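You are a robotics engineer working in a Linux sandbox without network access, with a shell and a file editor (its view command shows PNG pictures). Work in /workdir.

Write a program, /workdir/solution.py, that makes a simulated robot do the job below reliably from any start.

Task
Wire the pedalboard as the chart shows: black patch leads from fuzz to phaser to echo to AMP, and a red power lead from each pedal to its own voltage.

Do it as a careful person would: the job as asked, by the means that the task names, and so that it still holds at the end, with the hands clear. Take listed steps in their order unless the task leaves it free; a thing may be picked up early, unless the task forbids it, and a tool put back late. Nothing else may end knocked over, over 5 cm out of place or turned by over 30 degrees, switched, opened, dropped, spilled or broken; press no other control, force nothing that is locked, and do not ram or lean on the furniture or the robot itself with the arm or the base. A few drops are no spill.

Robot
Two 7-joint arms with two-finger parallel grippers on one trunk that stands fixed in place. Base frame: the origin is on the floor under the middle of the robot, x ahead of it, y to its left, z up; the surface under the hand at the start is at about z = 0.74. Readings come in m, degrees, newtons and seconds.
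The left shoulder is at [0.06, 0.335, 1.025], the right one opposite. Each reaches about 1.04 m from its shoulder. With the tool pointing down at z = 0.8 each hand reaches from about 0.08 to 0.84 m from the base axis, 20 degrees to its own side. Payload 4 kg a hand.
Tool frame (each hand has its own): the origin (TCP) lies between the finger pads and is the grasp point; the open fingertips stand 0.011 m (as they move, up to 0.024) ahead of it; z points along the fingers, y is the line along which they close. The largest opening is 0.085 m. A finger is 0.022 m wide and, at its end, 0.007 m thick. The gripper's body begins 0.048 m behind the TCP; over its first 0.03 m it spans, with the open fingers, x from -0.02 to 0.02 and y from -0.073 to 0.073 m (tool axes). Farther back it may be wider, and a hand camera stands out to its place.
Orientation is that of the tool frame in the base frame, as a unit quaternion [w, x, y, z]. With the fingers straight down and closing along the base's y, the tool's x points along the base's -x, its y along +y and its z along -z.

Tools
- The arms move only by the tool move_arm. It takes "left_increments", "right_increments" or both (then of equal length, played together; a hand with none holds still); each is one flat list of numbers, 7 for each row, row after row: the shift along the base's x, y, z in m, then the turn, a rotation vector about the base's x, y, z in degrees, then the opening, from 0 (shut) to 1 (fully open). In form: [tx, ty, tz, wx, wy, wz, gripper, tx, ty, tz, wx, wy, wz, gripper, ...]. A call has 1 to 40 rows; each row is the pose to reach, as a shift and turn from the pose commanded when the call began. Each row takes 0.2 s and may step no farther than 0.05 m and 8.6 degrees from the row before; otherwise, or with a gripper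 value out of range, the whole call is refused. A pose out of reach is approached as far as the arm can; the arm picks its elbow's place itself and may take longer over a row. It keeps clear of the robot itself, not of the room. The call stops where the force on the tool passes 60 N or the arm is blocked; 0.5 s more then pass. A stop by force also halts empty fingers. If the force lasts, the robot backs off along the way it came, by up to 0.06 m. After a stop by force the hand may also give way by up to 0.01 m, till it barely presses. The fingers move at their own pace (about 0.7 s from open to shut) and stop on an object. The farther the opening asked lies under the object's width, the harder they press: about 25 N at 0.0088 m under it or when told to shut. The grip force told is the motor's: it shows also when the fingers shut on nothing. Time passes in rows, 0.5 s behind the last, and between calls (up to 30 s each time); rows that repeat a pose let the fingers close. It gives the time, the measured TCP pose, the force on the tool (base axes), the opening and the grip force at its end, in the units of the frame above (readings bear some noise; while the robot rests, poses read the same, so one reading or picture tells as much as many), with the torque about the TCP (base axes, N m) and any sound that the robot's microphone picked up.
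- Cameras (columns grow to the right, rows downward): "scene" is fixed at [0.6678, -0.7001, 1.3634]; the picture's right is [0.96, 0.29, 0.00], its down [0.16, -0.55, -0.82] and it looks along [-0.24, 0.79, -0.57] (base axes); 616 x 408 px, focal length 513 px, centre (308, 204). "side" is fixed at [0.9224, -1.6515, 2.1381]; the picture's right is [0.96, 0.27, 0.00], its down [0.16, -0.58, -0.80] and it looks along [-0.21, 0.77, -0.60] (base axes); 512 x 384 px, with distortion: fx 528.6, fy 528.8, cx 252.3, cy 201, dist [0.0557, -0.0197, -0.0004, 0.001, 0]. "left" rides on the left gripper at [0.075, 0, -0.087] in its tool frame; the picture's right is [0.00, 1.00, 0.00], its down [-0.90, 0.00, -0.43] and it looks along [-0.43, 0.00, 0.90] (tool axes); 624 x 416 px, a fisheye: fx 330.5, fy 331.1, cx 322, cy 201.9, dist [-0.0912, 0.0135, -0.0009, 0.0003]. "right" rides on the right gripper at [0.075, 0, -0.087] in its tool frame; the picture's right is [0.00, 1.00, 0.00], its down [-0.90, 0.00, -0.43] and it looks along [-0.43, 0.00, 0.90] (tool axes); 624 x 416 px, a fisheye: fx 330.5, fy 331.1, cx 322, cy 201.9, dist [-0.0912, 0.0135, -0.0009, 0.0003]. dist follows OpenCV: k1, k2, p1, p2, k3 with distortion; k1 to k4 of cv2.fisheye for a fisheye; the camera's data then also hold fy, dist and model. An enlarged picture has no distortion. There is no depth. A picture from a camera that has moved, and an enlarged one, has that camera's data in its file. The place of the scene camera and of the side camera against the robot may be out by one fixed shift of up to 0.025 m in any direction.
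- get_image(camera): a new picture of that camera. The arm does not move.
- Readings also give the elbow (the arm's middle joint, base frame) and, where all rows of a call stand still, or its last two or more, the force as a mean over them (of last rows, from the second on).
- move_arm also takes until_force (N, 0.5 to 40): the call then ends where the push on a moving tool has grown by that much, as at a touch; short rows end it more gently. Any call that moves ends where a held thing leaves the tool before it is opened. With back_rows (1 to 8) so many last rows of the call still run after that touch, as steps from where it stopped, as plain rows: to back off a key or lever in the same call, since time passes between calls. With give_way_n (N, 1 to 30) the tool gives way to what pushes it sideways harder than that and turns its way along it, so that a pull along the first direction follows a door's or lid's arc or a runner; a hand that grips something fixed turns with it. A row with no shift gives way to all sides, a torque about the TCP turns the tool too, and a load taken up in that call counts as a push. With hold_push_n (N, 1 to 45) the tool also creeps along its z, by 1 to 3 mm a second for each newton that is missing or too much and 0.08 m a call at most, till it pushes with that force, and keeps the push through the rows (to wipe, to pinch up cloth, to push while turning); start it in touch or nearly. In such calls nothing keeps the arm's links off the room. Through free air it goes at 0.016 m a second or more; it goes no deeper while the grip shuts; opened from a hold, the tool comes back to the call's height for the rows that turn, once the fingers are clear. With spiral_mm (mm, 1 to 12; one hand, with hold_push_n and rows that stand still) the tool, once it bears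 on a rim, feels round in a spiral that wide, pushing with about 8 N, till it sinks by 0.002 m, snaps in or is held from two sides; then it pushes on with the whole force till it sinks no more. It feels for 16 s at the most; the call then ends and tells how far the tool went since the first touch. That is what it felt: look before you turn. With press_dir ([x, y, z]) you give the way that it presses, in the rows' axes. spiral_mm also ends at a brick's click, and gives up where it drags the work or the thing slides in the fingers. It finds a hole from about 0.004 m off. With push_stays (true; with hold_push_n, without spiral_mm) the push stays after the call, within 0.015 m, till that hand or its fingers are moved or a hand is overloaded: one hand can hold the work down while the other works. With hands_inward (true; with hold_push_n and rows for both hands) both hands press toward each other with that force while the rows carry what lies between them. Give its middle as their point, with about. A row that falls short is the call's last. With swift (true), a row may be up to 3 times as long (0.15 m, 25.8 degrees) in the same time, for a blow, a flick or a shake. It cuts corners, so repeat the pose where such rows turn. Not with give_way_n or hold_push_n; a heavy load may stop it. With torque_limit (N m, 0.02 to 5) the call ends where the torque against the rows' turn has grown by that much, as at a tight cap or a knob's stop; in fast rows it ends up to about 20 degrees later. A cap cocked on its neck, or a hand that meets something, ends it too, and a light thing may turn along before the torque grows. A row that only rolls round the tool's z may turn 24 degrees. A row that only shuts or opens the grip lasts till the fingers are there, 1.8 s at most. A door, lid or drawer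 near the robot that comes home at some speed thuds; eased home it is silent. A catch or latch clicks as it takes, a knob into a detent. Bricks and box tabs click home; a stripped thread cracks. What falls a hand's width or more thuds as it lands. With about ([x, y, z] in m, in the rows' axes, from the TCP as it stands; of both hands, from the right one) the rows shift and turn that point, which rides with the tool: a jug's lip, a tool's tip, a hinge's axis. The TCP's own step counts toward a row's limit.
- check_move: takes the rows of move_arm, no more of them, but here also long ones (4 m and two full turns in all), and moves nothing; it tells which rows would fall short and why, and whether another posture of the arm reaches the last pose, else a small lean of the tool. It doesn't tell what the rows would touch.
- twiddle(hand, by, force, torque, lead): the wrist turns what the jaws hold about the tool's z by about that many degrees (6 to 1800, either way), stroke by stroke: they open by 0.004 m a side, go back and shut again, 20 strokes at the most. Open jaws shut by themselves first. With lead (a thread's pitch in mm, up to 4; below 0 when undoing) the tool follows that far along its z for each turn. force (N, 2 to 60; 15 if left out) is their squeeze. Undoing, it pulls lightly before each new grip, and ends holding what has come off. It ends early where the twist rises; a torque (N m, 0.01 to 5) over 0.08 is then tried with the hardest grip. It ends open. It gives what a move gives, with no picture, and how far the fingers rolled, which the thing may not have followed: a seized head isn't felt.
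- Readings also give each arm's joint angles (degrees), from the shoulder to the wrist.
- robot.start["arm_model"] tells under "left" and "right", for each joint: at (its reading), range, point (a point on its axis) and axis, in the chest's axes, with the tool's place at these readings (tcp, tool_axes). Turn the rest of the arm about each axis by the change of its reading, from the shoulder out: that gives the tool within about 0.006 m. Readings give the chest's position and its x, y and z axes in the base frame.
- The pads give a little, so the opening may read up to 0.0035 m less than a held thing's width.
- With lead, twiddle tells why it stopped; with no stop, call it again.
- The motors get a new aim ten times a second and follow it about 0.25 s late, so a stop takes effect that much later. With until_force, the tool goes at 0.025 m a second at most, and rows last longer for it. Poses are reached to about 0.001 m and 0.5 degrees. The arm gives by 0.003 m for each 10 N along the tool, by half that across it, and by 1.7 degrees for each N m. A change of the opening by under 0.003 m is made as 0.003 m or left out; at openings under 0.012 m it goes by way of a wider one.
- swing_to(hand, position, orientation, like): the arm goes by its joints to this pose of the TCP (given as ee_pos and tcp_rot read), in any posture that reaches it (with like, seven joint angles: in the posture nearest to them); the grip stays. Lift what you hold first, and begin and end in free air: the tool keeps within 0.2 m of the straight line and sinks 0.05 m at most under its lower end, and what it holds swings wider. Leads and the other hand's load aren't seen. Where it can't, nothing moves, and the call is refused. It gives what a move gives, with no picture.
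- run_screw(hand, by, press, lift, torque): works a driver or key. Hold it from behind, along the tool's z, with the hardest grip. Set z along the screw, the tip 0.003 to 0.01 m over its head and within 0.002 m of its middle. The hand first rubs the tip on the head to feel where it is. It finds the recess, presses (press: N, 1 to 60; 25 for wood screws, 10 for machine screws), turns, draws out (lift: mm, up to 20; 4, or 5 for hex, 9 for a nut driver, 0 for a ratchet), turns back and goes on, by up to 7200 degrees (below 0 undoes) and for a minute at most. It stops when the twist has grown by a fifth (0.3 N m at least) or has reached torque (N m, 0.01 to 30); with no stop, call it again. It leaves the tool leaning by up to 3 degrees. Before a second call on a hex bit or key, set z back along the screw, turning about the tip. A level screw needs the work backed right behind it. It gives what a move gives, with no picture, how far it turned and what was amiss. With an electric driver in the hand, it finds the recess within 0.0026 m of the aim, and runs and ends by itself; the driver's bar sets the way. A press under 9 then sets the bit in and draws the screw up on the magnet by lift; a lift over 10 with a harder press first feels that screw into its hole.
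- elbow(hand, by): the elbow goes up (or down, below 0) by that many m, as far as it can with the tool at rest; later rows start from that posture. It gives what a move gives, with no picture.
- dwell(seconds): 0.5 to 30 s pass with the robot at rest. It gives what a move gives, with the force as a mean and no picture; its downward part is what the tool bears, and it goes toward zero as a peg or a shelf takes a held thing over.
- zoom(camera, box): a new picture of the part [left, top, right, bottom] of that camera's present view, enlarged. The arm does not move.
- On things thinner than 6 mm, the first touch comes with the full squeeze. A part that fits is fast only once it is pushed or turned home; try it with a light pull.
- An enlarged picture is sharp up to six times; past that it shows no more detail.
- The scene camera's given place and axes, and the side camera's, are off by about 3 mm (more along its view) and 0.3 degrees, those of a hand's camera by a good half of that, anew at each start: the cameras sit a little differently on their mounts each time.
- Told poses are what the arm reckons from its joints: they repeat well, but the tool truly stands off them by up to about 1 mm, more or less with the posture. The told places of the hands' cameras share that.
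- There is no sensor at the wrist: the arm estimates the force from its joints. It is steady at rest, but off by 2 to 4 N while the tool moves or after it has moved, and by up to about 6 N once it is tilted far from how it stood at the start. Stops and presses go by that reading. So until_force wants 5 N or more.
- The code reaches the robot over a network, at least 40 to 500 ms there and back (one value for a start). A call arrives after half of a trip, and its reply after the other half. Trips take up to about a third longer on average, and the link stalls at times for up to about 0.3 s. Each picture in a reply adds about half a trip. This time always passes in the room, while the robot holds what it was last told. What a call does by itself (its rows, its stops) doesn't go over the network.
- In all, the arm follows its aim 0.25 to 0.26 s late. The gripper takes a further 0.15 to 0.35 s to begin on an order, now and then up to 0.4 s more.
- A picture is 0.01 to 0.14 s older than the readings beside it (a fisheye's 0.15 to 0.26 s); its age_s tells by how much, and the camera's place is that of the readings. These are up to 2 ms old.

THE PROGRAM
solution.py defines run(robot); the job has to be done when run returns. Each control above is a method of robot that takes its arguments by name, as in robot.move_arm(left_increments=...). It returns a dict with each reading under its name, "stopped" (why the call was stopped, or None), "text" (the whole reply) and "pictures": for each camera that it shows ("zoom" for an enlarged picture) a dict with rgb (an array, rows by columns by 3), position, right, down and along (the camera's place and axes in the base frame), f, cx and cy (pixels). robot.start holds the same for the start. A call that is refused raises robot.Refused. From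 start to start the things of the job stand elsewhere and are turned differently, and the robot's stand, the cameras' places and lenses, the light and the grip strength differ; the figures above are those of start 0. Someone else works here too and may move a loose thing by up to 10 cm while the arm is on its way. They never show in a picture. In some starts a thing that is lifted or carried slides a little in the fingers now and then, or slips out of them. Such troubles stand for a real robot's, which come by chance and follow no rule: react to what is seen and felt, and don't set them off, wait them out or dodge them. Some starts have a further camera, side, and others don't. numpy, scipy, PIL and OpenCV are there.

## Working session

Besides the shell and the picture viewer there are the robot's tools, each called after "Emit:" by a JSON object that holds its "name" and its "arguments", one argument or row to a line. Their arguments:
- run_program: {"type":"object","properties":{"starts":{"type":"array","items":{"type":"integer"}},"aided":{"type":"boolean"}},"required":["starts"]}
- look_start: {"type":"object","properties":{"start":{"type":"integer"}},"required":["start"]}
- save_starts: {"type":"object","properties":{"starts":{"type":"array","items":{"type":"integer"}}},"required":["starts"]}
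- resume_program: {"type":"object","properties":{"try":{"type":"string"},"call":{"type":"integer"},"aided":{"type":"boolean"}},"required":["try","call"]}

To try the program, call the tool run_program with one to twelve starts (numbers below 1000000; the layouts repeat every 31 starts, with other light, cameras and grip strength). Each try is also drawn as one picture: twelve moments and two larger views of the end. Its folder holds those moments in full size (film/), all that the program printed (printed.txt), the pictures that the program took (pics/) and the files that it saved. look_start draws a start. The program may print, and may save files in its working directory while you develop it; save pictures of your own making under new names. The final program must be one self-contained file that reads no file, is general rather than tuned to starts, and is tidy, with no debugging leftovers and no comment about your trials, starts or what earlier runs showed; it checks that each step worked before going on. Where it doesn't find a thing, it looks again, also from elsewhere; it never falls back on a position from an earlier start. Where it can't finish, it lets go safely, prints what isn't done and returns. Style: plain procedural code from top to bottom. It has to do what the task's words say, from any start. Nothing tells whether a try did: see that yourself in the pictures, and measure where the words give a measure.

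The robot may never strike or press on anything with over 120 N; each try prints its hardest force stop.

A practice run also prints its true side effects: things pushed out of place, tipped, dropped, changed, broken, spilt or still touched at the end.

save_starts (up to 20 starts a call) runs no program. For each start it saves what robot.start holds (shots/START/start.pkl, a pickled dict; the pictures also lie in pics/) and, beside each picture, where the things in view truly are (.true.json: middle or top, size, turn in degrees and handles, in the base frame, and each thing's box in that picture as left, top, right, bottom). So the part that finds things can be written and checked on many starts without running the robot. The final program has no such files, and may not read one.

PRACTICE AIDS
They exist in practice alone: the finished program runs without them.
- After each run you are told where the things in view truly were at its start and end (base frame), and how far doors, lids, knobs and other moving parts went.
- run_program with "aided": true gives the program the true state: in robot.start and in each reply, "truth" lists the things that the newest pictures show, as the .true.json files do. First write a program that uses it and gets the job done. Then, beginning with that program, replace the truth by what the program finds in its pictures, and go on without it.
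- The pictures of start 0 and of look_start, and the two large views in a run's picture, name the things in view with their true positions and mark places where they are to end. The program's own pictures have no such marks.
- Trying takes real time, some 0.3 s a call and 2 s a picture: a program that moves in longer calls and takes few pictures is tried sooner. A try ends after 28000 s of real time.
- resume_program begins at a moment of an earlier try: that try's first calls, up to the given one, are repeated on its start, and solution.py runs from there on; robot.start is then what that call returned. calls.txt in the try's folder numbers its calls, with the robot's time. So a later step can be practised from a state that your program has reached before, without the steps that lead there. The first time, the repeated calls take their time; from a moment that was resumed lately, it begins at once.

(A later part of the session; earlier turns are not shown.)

```bash
cd /workdir; cp -r src /tmp/src_036; cd dev; python3 lg.py '036*3105' | cut -c1-1500; grep -v "push aim" ../runs/036_start3105/log.txt | head -40 | cut -c1-220
```

```text
036_start3105  | 14:FUZZOUT@147,76 | 55:PHASERIN@215,148 | 88:way@408,107/4>216,145 | 104:way@226,69/4>480,143 | 119:PHASEROUT@103,213 | 164:ECHOIN@273,104 | 197:ECHOOUT@174,103 THUD211 go!211 FAILED[213] | 218:way@284,153/4>228,180 | 234:way@460,145/12>508,146 | 247:shift@132,85/40>89,103(c32) go!251 high | 255:N | 258:shift@133,98/60>104,105(c21) | 270:AMP@154,71 go!281 go!286 FAILED[288] | 291:shift@165,81/12>209,146(c12) | 305:ECHOOUT@210,153 go!317 FAILED[325] | 328:AMP@211,154 go!337 FAILED[344] | 347:shift@211,167/12>174,122 | 360:AMP@182,125 go!368 FAILED[374] | 377:AMP@185,124 THUD389 go!389 FAILED[391] search[397] | 400:N | 403:way@222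,98/12>436,191 | 419:SUPPLY9V@309,67 | 449:FUZZ9V@170,101 | 479:way@235,141/12>437,187 | 495:way@438,195/4>463,100 chk! | 495:way@438,195/4>463,100 go!503 | 510:way@404,73/4>348,167(c11) high | 524:PHASER18V@366,160 go!532 FAILED[537] | 540:PHASER18V@378,141 go!548 FAILED[553] | 556:SUPPLY18V@486,95 chk! | 556:SUPPLY18V@486,95 chk! | 556:SUPPLY18V@486,95 chk! | 556:PHASER18V@486,95 chk! | 556:PHASER18V@486,95 chk! | 556:PHASER18V@486,95 chk! | 556:shift@486,91/4>451,98(c14) chk! | 556:shift@416,85/12>448,85(c14) | 578:PHASER18V@452,81 r33 go!586 FAILED[591] | 594:SUPPLY18V@469,98 go!602 FAILED[607] | 610:SUPPLY18V@467,97 go!618 FAILED[623] | 626:shift@361,118/50>411,108(c12) go!632 | 640:SUPPLY18V@506,82 r33 go!649 FAILED[653] | 658:shift@468,126/60>435,90(c14) | 671:shift@489,43/12>459,86 | 687:SUPPLY18V@479,97 

[0] begin
[2] POSTURE left [-16.6, 22.7, -56.8, 68.8, -160.6, -97.8, -35.3]
[4] camera left [-0.0002 -0.0008 -0.0014] 0.997 0.058143254
[8] POSTURE right [-16.2, 22.5, -55.7, 68.9, -161.2, -97.6, -34.5]
[10] camera right [ 0.0014 -0.0012  0.0039] 1.022 0.06750888
[14] survey [ 0.4079  0.1398 47.1132] 0.66 44.7
[14] leads [(-17.0, [(216, 182, -89, 0.98), (215, 148, -91, 0.95)]), (-16.0, [(147, 76, -89, 0.87), (144, 41, -88, 0.86)]), (-12.1, [(103, 214, -107, 0.94), (112, 180, -108, 0.74)])] 50.0
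[14] try right FUZZ OUT [147  76] (8, 0) 0 gap 0.024 retreat 0.0 -0.9 (array([220,  89], dtype=int32), -90, 0.0)
[18] close look [0. 4. 0.] 3.4 0.82 0.87
[20] down [-0.   0.   0.9] [2.2, -0.7, -0.7] None
[21] gap 0.013 36.1 [2.2, -0.7, -0.7]
[25] elbow [2.8, 39.8, -80.6, 83.3, -123.3, -86.6, -81.4]
[31] carried True 0.013 [1.5, -1.0, -0.8] [7.9, 65.6, -78.4, 97.3, -106.4, -71.7, -54.8]
[33] held -1.0 0.0 0.84 0.91 0.0
[33] socket FUZZ OUT 0.98 [-0.8 -1.3]
[52] SEATED FUZZ OUT 144.8
[55] survey [ 0.408   0.1396 47.0909] 0.65 147.2
[55] leads [(3.9, ['FUZZ OUT', (215, 148, -91, 0.93)]), (-14.1, [(104, 213, -106, 0.96), (113, 180, -107, 0.72)]), (-14.3, [(179, 105, -81, 0.92), (216, 183, -91, 0.94)])] 13.1
[55] try right PHASER IN [215 148] (8, 0) 0 gap 0.024 retreat 0.0 0.1 False
[59] close look [0.3 2.9 0. ] 4.2 0.81 0.93
[61] down [-0.   0.8  0.8] [1.1, -1.3, -1.2] None
[62] gap 0.013 35.9 [1.2, -0.9, -0.9]
[64] carried True 0.013 [3.1, -2.7, -1.5] [4.5, 57.2, -66.3, 96.6, -117.2, -60.5, -42.4]
[66] held -2.0 0.0 0.84 0.91 -0.6
[66] socket PHASER IN 0.98 [-0.6 -1. ]
[85] SEATED PHASER IN 205.7
[88] survey [ 0.4078  0.1399 47.0532] 0.67 207.9
[88] leads [(8.7, ['FUZZ OUT', 'PHASER IN']), (-16.9, [(175, 104, -87, 0.93), (216, 181, -97, 0.99)]), (-20.0, [(112, 180, -107, 0.85), (104, 214, -108, 0.96)])] 50.0
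[88] WAY
[88] SHIFT right [408 107] [132.   0.   0.] 0.004 to [216 145] 85 8.3
[92] close look [ 1.9 -3.5  0. ] -3.0 0.63 0.73
[94] down [-0.4 -0.4 -0.4] [1.1, -1.1, -2.0] None
[95] gap 0.0108 35.9 [0.7, 0.7, -1.0]
[104] survey [ 0.4076  0.1402 47.0152] 0.39 256.7
[104] leads [(9.3, ['FUZZ OUT', 'PHASER IN']), (-19.8, [(113, 180, -108, 0.84), (105, 214, -107, 0.95)]), (-17.9, [(175, 104, -87, 0.91), (217, 181, -97, 0.96)])] 50.0
[104] WAY
[104] SHIFT right [226  69] [98.  0.  0.] 0.004 to [480 143] 50 4.8
[107] close look [-0.4 -1.1  0. ] -1.0 0.8 0.97
[109] down [-0.5 -0.3  0.2] [1.1, -0.9, -1.4] None
[110] gap 0.0108 36.1 [1.2, -0.9, -1.5]
```

View /workdir/runs/036_start3105/film.png

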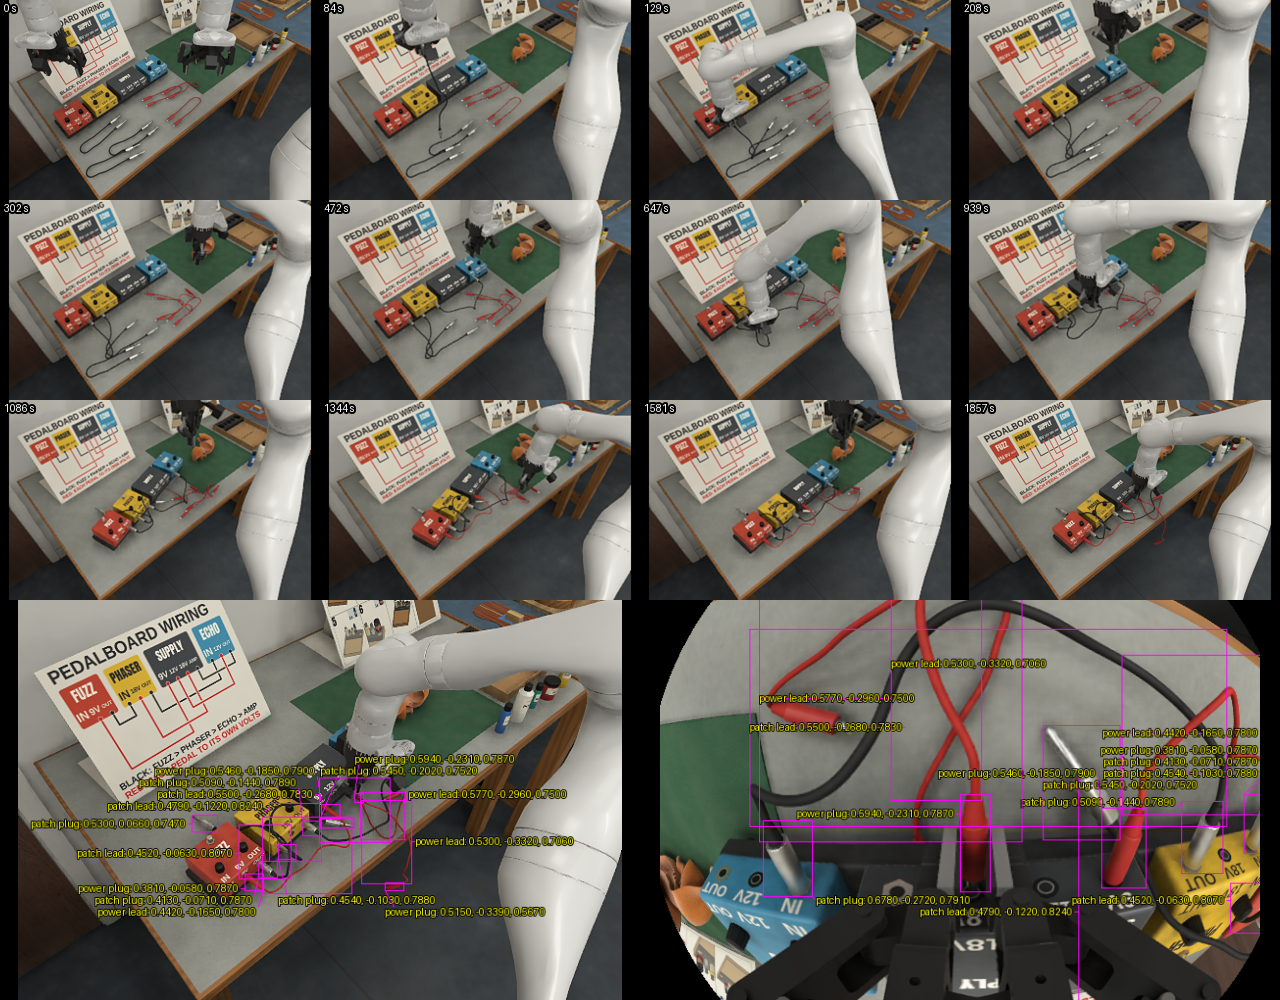

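```bash
cd /workdir; wc -l src/*; cat src/c_leads.py
```

```text
  271 src/a_base.py
   77 src/b_board.py
  282 src/c_leads.py
  386 src/d_plan.py
  495 src/e_act.py
 1511 total

# ---------------------------------------------------------------- the leads

def lead_marks(rgb):
    """Per pixel of a plan at 1 mm: black cable, red lead, brightness against the ground, and bare table."""
    c = np.float32(rgb)
    ground = cv2.dilate(np.float32(cv2.medianBlur(rgb, 41)) + 4, np.ones((31, 31)))
    light, pale = c.max(2), c.min(2)
    share = c / (c.sum(2, keepdims=True) + 30)
    red = ramp(share[..., 0] - share[..., 1], 0.08, 0.28) * ramp(share[..., 1] - share[..., 2], 0.13, 0.08)
    dip = 1 - light / np.minimum(cv2.morphologyEx(light, cv2.MORPH_CLOSE, np.ones((17, 17))) + 4, 1.1 * ground.max(2))
    grey = (pale > 0.7 * np.percentile(pale, 75)) & (share[..., 0] - share[..., 2] < 0.1)
    green = share[..., 1] - np.maximum(share[..., 0], share[..., 2]) > 0.04
    return {'patch': ramp(dip, 0.25, 0.65), 'power': red, 'bare': np.float32(grey | green), 'light': c[..., 1] / ground[..., 1]}


def make_plan(pictures, frame, u_range, v_range):
    """The table seen from above at 1 mm a pixel, from pictures that share one viewpoint."""
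    v, u = np.mgrid[v_range[0]:v_range[1]:0.001, u_range[0]:u_range[1]:0.001]
    grid = place(frame, u, v, TABLE + 0.005)
    plan = {'frame': frame, 'corner': (u_range[0], v_range[0]), 'eye': np.array(pictures[0]['position'])}
    depth = np.zeros(u.shape)
    for picture in pictures:
        pixels = np.float32(project(picture, grid))
        inside = np.minimum(pixels, np.array(picture['rgb'].shape[1::-1]) - 1 - pixels).min(2)
        rgb = cv2.remap(picture['rgb'], pixels[..., 0], pixels[..., 1], cv2.INTER_LINEAR, borderMode=cv2.BORDER_REPLICATE)
        for name, mark in lead_marks(rgb).items():
            plan[name] = np.float32(np.where(inside > depth, mark, plan.get(name, 0.0)))
        depth = np.maximum(depth, inside)
    plan['seen'] = np.float32(depth > 0)
    return plan


def plan_pixels(plan, points):
    """Where points show on the plan: along the line of sight down to its level."""
    eye = plan['eye']
    flat = eye + (points - eye) * (eye[2] - TABLE - 0.005) / (eye[2] - points[..., 2:])
    u, v = on_board(plan['frame'], flat)
    return np.array([v - plan['corner'][1], u - plan['corner'][0]]) * 1000


def read(plan, name, points):
    return ndimage.map_coordinates(plan[name], plan_pixels(plan, np.asarray(points)), order=1)


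def plug_score(plan, kind, centres, yaws):
    """How much the plan looks like a plug with its barrel at each centre, pointing along each yaw."""
    ahead, aside = heading(yaws)[:, None, None], heading(yaws + 90.0)[:, None, None]

    def spots(name, along, across, up=0.0):
        along, across = np.array(along)[:, None, None], np.array(across)[:, None]
        return read(plan, name, centres[:, None, None] + (along * ahead + across * aside + up * UP) / 1000)

    def mean(*where):
        return spots(*where).mean((1, 2))

    def ridge(along, middle, side):
        top, flanks = spots('light', along, middle).max(2), []
        for rim in (spots('light', along, s * np.array(side)).min(2) for s in (-1, 1)):
            flanks.append(ramp(top - rim, 0.04, 0.22) * (0.35 + 0.65 * ramp(rim / np.clip(top, 0.5, 1.0), 0.36, 0.5)))
        return np.sqrt(flanks[0] * flanks[1]).mean(1)

    barrel, pin = (-12, -7, -2, 3, 8, 12), (20, 26, 32, 38, 42)
    if kind == 'power':
        body = mean('power', barrel, (-4, 0, 4))
        tail = mean('power', (-20, -25, -30), (0,))
        clear = 1 - np.minimum(*(mean('power', (17, 20), (-4, 0, 4), up) for up in (-4, 4)))
        clear *= np.minimum(*(mean('power', (11, 13), (-3, 3), up) for up in (-3, 3)))
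        waist = 1 - mean('power', (-26, -30), (-5, 5))
        flanks = 1 - mean('power', barrel, (-7.5, 7.5))
        return body ** 1.5 * np.sqrt(tail * clear * waist * flanks) * (0.8 + 0.2 * ridge((18, 21), (0,), (4,)))
    boot = mean('patch', (-17, -18.5), (-2.8, 0, 2.8), 2) ** 1.5 * mean('patch', (-22, -26, -30), (0,))
    metal = ramp(mean('light', (-13, -11), (-2, 0, 2), 5), 0.35, 0.75) * (1 - mean('power', barrel + pin, (0,)))
    body = ridge(barrel, (-3, 0, 3), (7, 8.5))
    dull = ramp(mean('light', pin, (-8, 8)) - mean('light', pin, (-2, 0, 2)), 0.04, 0.2) * (1 - mean('patch', (50, 54), (-3, 0, 3)))
    return np.sqrt(boot * metal * body * (0.15 + 0.85 * np.maximum(ridge(pin, (-1.2, 1.2), (3.5, 5)), 0.8 * dull)))


def polish_plug(plan, kind, centre, yaw):
    for move in (0.0016, 0.0016, 0.0008, 0.0004):
        dx, dy, turn = (g.ravel() for g in np.mgrid[-2:3, -2:3, -2:3])
        centres, yaws = centre + np.c_[dx, dy, 0 * dx] * move, yaw + turn * move * 2000
        scores = plug_score(plan, kind, centres, yaws)
        centre, yaw = centres[scores.argmax()], yaws[scores.argmax()]
    return {'kind': kind, 'centre': centre, 'yaw': wrap(yaw), 'score': scores.max()}


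def centre_plug(plan, plug):
    """The plug, shifted sideways and turned to lie evenly between the edges of its outline."""
    shape = PLUGS[plug['kind']]
    along = np.r_[np.arange(-0.012, 0.013, 0.003), np.arange(0.024, shape['tip'] - 0.002, 0.003)]
    half = np.where(along < BARREL, shape['radius'], 0.0031)
    shift, turn = (g.reshape(-1, 1) for g in np.mgrid[-0.005:0.0051:0.00025, -8:8.1:1.0])
    yaws = plug['yaw'] + turn
    centres = plug['centre'] + shift[..., None] * heading(plug['yaw'] + 90.0)

    def spots(name, along, across):
        return read(plan, name, centres + np.c_[along] * heading(yaws) + np.c_[across] * heading(yaws + 90.0))

    score = 1.0
    for side in (-1, 1):
        step = spots('light', along, side * (half - 0.0007)) - spots('light', along, side * (half + 0.0007))
        boot = spots(plug['kind'], [-0.019, -0.021, -0.023, -0.026], side * np.array([0.0035, 0.003, 0.0025, 0.0018]))
        score = score * np.sqrt(np.minimum(abs(step), 0.25)).mean(1) * boot.mean(1)
    return dict(plug, centre=centres[score.argmax(), 0], yaw=wrap(yaws[score.argmax(), 0]))


def find_plugs(plan, table, kind):
    """The plugs of a kind that lie on the table, likeliest first."""
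    thick = cv2.blur(plan[kind], (5, 5)) > (0.75 if kind == 'power' else 0.6)
    v, u = np.array(np.nonzero(thick[::2, ::2])) * 0.002 + np.array(plan['corner'])[::-1, None]
    seeds = place(plan['frame'], u, v, TABLE + PLUGS[kind]['radius'])
    yaws = np.tile(np.arange(0.0, 360.0, 10.0), len(seeds))
    centres = np.repeat(seeds, 36, 0) + (0.019 if kind == 'patch' else 0.0) * heading(yaws)
    scores = plug_score(plan, kind, centres, yaws) * (read(plan, 'hidden', centres) < 0.5)
    plugs = []
    for _ in range(24):
        if scores.max(initial=0) < 0.25:
            break
        best = scores.argmax()
        plug = polish_plug(plan, kind, centres[best], yaws[best])
        scores[np.linalg.norm(centres - centres[best], axis=1) < 0.009] = 0
        offsets = [(plug['centre'] - p['centre']) @ attitude(p['yaw']) for p in plugs]
        if not any(abs(d[0]) < 0.03 and abs(d[1]) < 0.008 for d in offsets):
            plugs.append(plug)
    plugs = [p for p in plugs if p['score'] > 0.4 and within(table, p['centre']) > -0.015 and read(plan, 'hidden', [p['centre']]) < 0.5]
    return sorted(plugs, key=lambda p: -p['score'])


def plug_line(plug, start, end):
    return plug['centre'] + np.arange(start, end, 0.001)[:, None] * heading(plug['yaw'])


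def paint(plan, image, points, width, value):
    cv2.polylines(image, [np.int32(np.round(plan_pixels(plan, points)[::-1].T))], False, value, width)


def map_hidden(plan, sockets):
    """Add to the plan where the board and the plugs in these sockets hide the table."""
    board, hidden = plan['frame'], np.zeros(plan['seen'].shape, np.uint8)
    paint(plan, hidden, place(board, [-0.01, 0.478], -0.010, BOX_Z[0]), 46, 1)
    for socket in sockets:
        paint(plan, hidden, place(board, SOCKETS[socket], [0.0, 0.028], JACK_Z), 15, 1)
    plan['hidden'] = np.float32(hidden)


def table_outline(plan):
    """The table top as a convex outline: corners, and the inward normals of the edges from them."""
    labels = ndimage.label(ndimage.binary_opening(plan['bare'] > 0.5, iterations=2))[0]
    v, u = np.mgrid[0.03:0.12:0.005, 0.05:0.45:0.005]
    row, column = np.int32(plan_pixels(plan, place(plan['frame'], u, v, TABLE)))
    top = np.isin(labels, labels[row, column]) & (labels > 0)
    hull = cv2.approxPolyDP(cv2.convexHull(cv2.findNonZero(np.uint8(top))), 2.0, True)[:, 0] / 1000 + plan['corner']
    corners = place(plan['frame'], hull[:, 0], hull[:, 1], 0.0)
    normals = heading(bearing(np.roll(corners, -1, 0) - corners) + 90.0)
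    return corners, normals * np.sign(np.sum((corners.mean(0) - corners) * normals, 1))[:, None]


def within(table, points):
    """How far points lie inside the table's edge."""
    corners, normals = table
    return (np.asarray(points) @ normals.T - np.sum(corners * normals, 1)).min(-1)


def seated_plug(board, kind, socket):
    return {'kind': kind, 'centre': place(board, SOCKETS[socket], BARREL + 0.001, JACK_Z), 'yaw': board[2], 'socket': socket}


def seat_score(plan, board, kind, socket, proud):
    """How much it looks as if a plug stood in the socket, from 0 to 1. A proud one may stand farther out."""
    u, v = np.meshgrid(SOCKETS[socket] + np.arange(-0.006, 0.0061, 0.001), np.arange(0.022, 0.048, 0.002), indexing='ij')
    scores = []
    for out in np.arange(0.0, PLUGS[kind]['tip'] - BARREL, 0.005) if proud else [0.0]:
        marks = np.minimum(*(read(plan, kind, place(board, u + side, v + out, JACK_Z)) for side in (-0.001, 0.001)))
        scores.append((marks * 1.8 * (v > 0.032) if kind == 'patch' else marks).mean(1).max())
    return max(scores)


def cable_heights(first, second, lengths):
    """A cable lies on the table but for the stretch that hangs down from a seated plug."""
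    lift = np.zeros_like(lengths)
    for plug, distance in ((first, lengths), (second, CABLE - lengths)):
        if plug and 'socket' in plug:
            t = ramp(distance, 0.0, 0.14)
            lift = np.maximum(lift, 1 - t * t * (3 - 2 * t))
    return TABLE + 0.003 + lift * (JACK_Z - TABLE - 0.003)


def trace(plan, table, plug, ends):
    """Follow a plug's cable. Gives a cost and a path to each of the ends; an end of None stands for any place."""
    step, turns = 0.005, np.array([0.0, -6, 6, -13, 13, -22, 22, -34, 34, -48, 48])
    lengths = np.arange(1, 73) * step
    heights = cable_heights(plug, ends[0], lengths)
    points, yaws, costs = (plug['centre'] - TAIL * heading(plug['yaw']))[None], np.array([plug['yaw'] + 180.0]), np.zeros(1)
    history, best = [(points, None)], [(np.inf, 0, 0)] * len(ends)
    for k, (length, height) in enumerate(zip(lengths, heights), 1):
        parents = np.repeat(np.arange(len(points)), len(turns))
        turn = np.tile(turns, len(points))
        yaws, start = yaws[parents] + turn, points[parents]
        points = start + step * heading(yaws)
        points[:, 2] = height
        seen = (read(plan, plug['kind'], points) + read(plan, plug['kind'], (start + points) / 2)) / 2
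        beyond = 0.004 - within(table, points)
        seen = np.where(beyond > 0, np.maximum(seen, 0.7 - 0.4 * ramp(beyond, 0.03, 0.08)), seen)
        seen = seen + (0.5 - seen) * read(plan, 'hidden', points)
        costs = costs[parents] + 1.0 - seen + np.where(beyond > 0, 0.25, 0.5) * np.minimum((turn / 25) ** 2, abs(turn) / 25)
        order = np.argsort(costs)[:18000]
        grain = np.where((beyond[order] > 0) | (costs[order] > costs.min() + 2.0), 2.0, 1.0)[:, None]
        cells = np.int64(np.round(np.c_[points[order, :2] / 0.002, yaws[order] % 360 / 10] / grain) * grain) @ [1 << 24, 1 << 8, 1]
        keep = order[np.sort(np.unique(cells, return_index=True)[1])[:2000]]
        points, yaws, costs = points[keep], yaws[keep], costs[keep]
        history.append((points, parents[keep]))
        for i, end in enumerate(ends if abs(length - CABLE) < 0.06 else ()):
            total = costs + ((length - CABLE) / 0.014) ** 2
            if end:
                along, across, _ = ((points - end['centre']) @ attitude(end['yaw'])).T
                miss = np.hypot(np.maximum(abs(along - TAIL) - 0.003, 0), across)
                total = total + (miss / 0.003) ** 2 + (wrap(yaws - end['yaw']) / 30) ** 2
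            best[i] = min(best[i], (total.min(), k, total.argmin()))
    found = []
    for cost, k, index in best:
        path = []
        for points, parents in history[k::-1]:
            path.append(points[index])
            index = 0 if parents is None else parents[index]
        found.append((min(cost, 30.0), np.array(path[::-1])))
    return found


def overlap(first, second):
    if first['path'] is None or second['path'] is None:
        return 0.0
    gaps = np.linalg.norm(first['path'][:, None, :2] - second['path'][:, :2], axis=2).min(1)
    return 0.3 * ramp(gaps, 0.004, 0.0025).sum()


def pair_doubt(first, second, earlier):
    """Plugs more likely share a lead if they did so in these places before, or else lie side by side."""
    ends = np.array([first['centre'], second['centre']])
    doubt = 2.0 * ramp(abs(np.linalg.norm(ends[0] - ends[1]) - 0.035), 0.003, 0.015)
    doubt += 2.0 * ramp(abs(wrap(first['yaw'] - second['yaw'])), 8.0, 30.0)
    for before in earlier:
        for order in (before, before[::-1]):
            doubt = min(doubt, 4.0 * ramp(np.linalg.norm(ends - order, axis=1), 0.004, 0.03).sum() - 3.0)
    return doubt


def find_leads(plan, table, kind, plugs, seated, earlier, expected):
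    """Sort the plugs and cables of a kind into three leads. seated lists the sockets filled so far, lead by lead,
    and expected tells by socket where the other end of a half-connected lead was laid.

    A lead has two ends (None where one can't be seen) and the path of its cable. Also gives by how much
    the next best reading, with another mate for a half-connected lead, is worse."""
    known = [[seated_plug(plan['frame'], kind, socket) for socket in sockets] for sockets in seated if sockets]
    plugs = plugs[:8 - sum(map(len, known))]
    weak = [15 * max(0.0, 0.8 - p['score']) - 10 * ramp(p['score'], 0.6, 0.85) for p in plugs] + [9.0]
    groups = []
    for ends in known:
        mates, spot = ends[1:] or plugs + [None], expected.get(ends[0]['socket'])
        astray = [0.0 if spot is None else 8 * ramp(np.linalg.norm(m['centre'] - spot), 0.03, 0.09) if m else 8.0 for m in mates]
        groups.append([{'ends': [ends[0], mate], 'path': path, 'uses': {i} if mate and not ends[1:] else set(),
                        'cost': cost + (0 if ends[1:] else weak[i] + astray[i])}
                       for i, (mate, (cost, path)) in enumerate(zip(mates, trace(plan, table, ends[0], mates)))])
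    if len(known) < 3:
        traces = [trace(plan, table, plug, plugs + [None]) for plug in plugs]
        fresh = [{'ends': [None, None], 'path': None, 'uses': set(), 'cost': 36.0}]
        for i, plug in enumerate(plugs):
            fresh.append({'ends': [plug, None], 'path': traces[i][-1][1], 'uses': {i}, 'cost': traces[i][-1][0] + weak[i] + weak[-1]})
            for j in range(i):
                a, b = (i, j) if traces[i][j][0] < traces[j][i][0] else (j, i)
                cost = traces[a][b][0] + weak[i] + weak[j] + pair_doubt(plugs[i], plugs[j], earlier)
                fresh.append({'ends': [plugs[a], plugs[b]], 'path': traces[a][b][1], 'uses': {i, j}, 'cost': cost})
        groups += [fresh[:1] + sorted(fresh[1:], key=lambda lead: lead['cost'])[:18]] * (3 - len(known))
    readings = [(0.0, [])]
    for group in groups:
        readings = [(cost + lead['cost'] + sum(overlap(lead, other) for other in leads), leads + [lead])
                    for cost, leads in readings for lead in group if not any(lead['uses'] & other['uses'] for other in leads)]
        readings = sorted(readings, key=lambda reading: reading[0])[:150]
    cost, leads = readings[0]
    rivals = [c for c, others in readings if any(b['uses'] - a['uses'] for a, b in zip(leads[:len(known)], others))]
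    return leads, min(rivals, default=cost + 50.0) - cost
```

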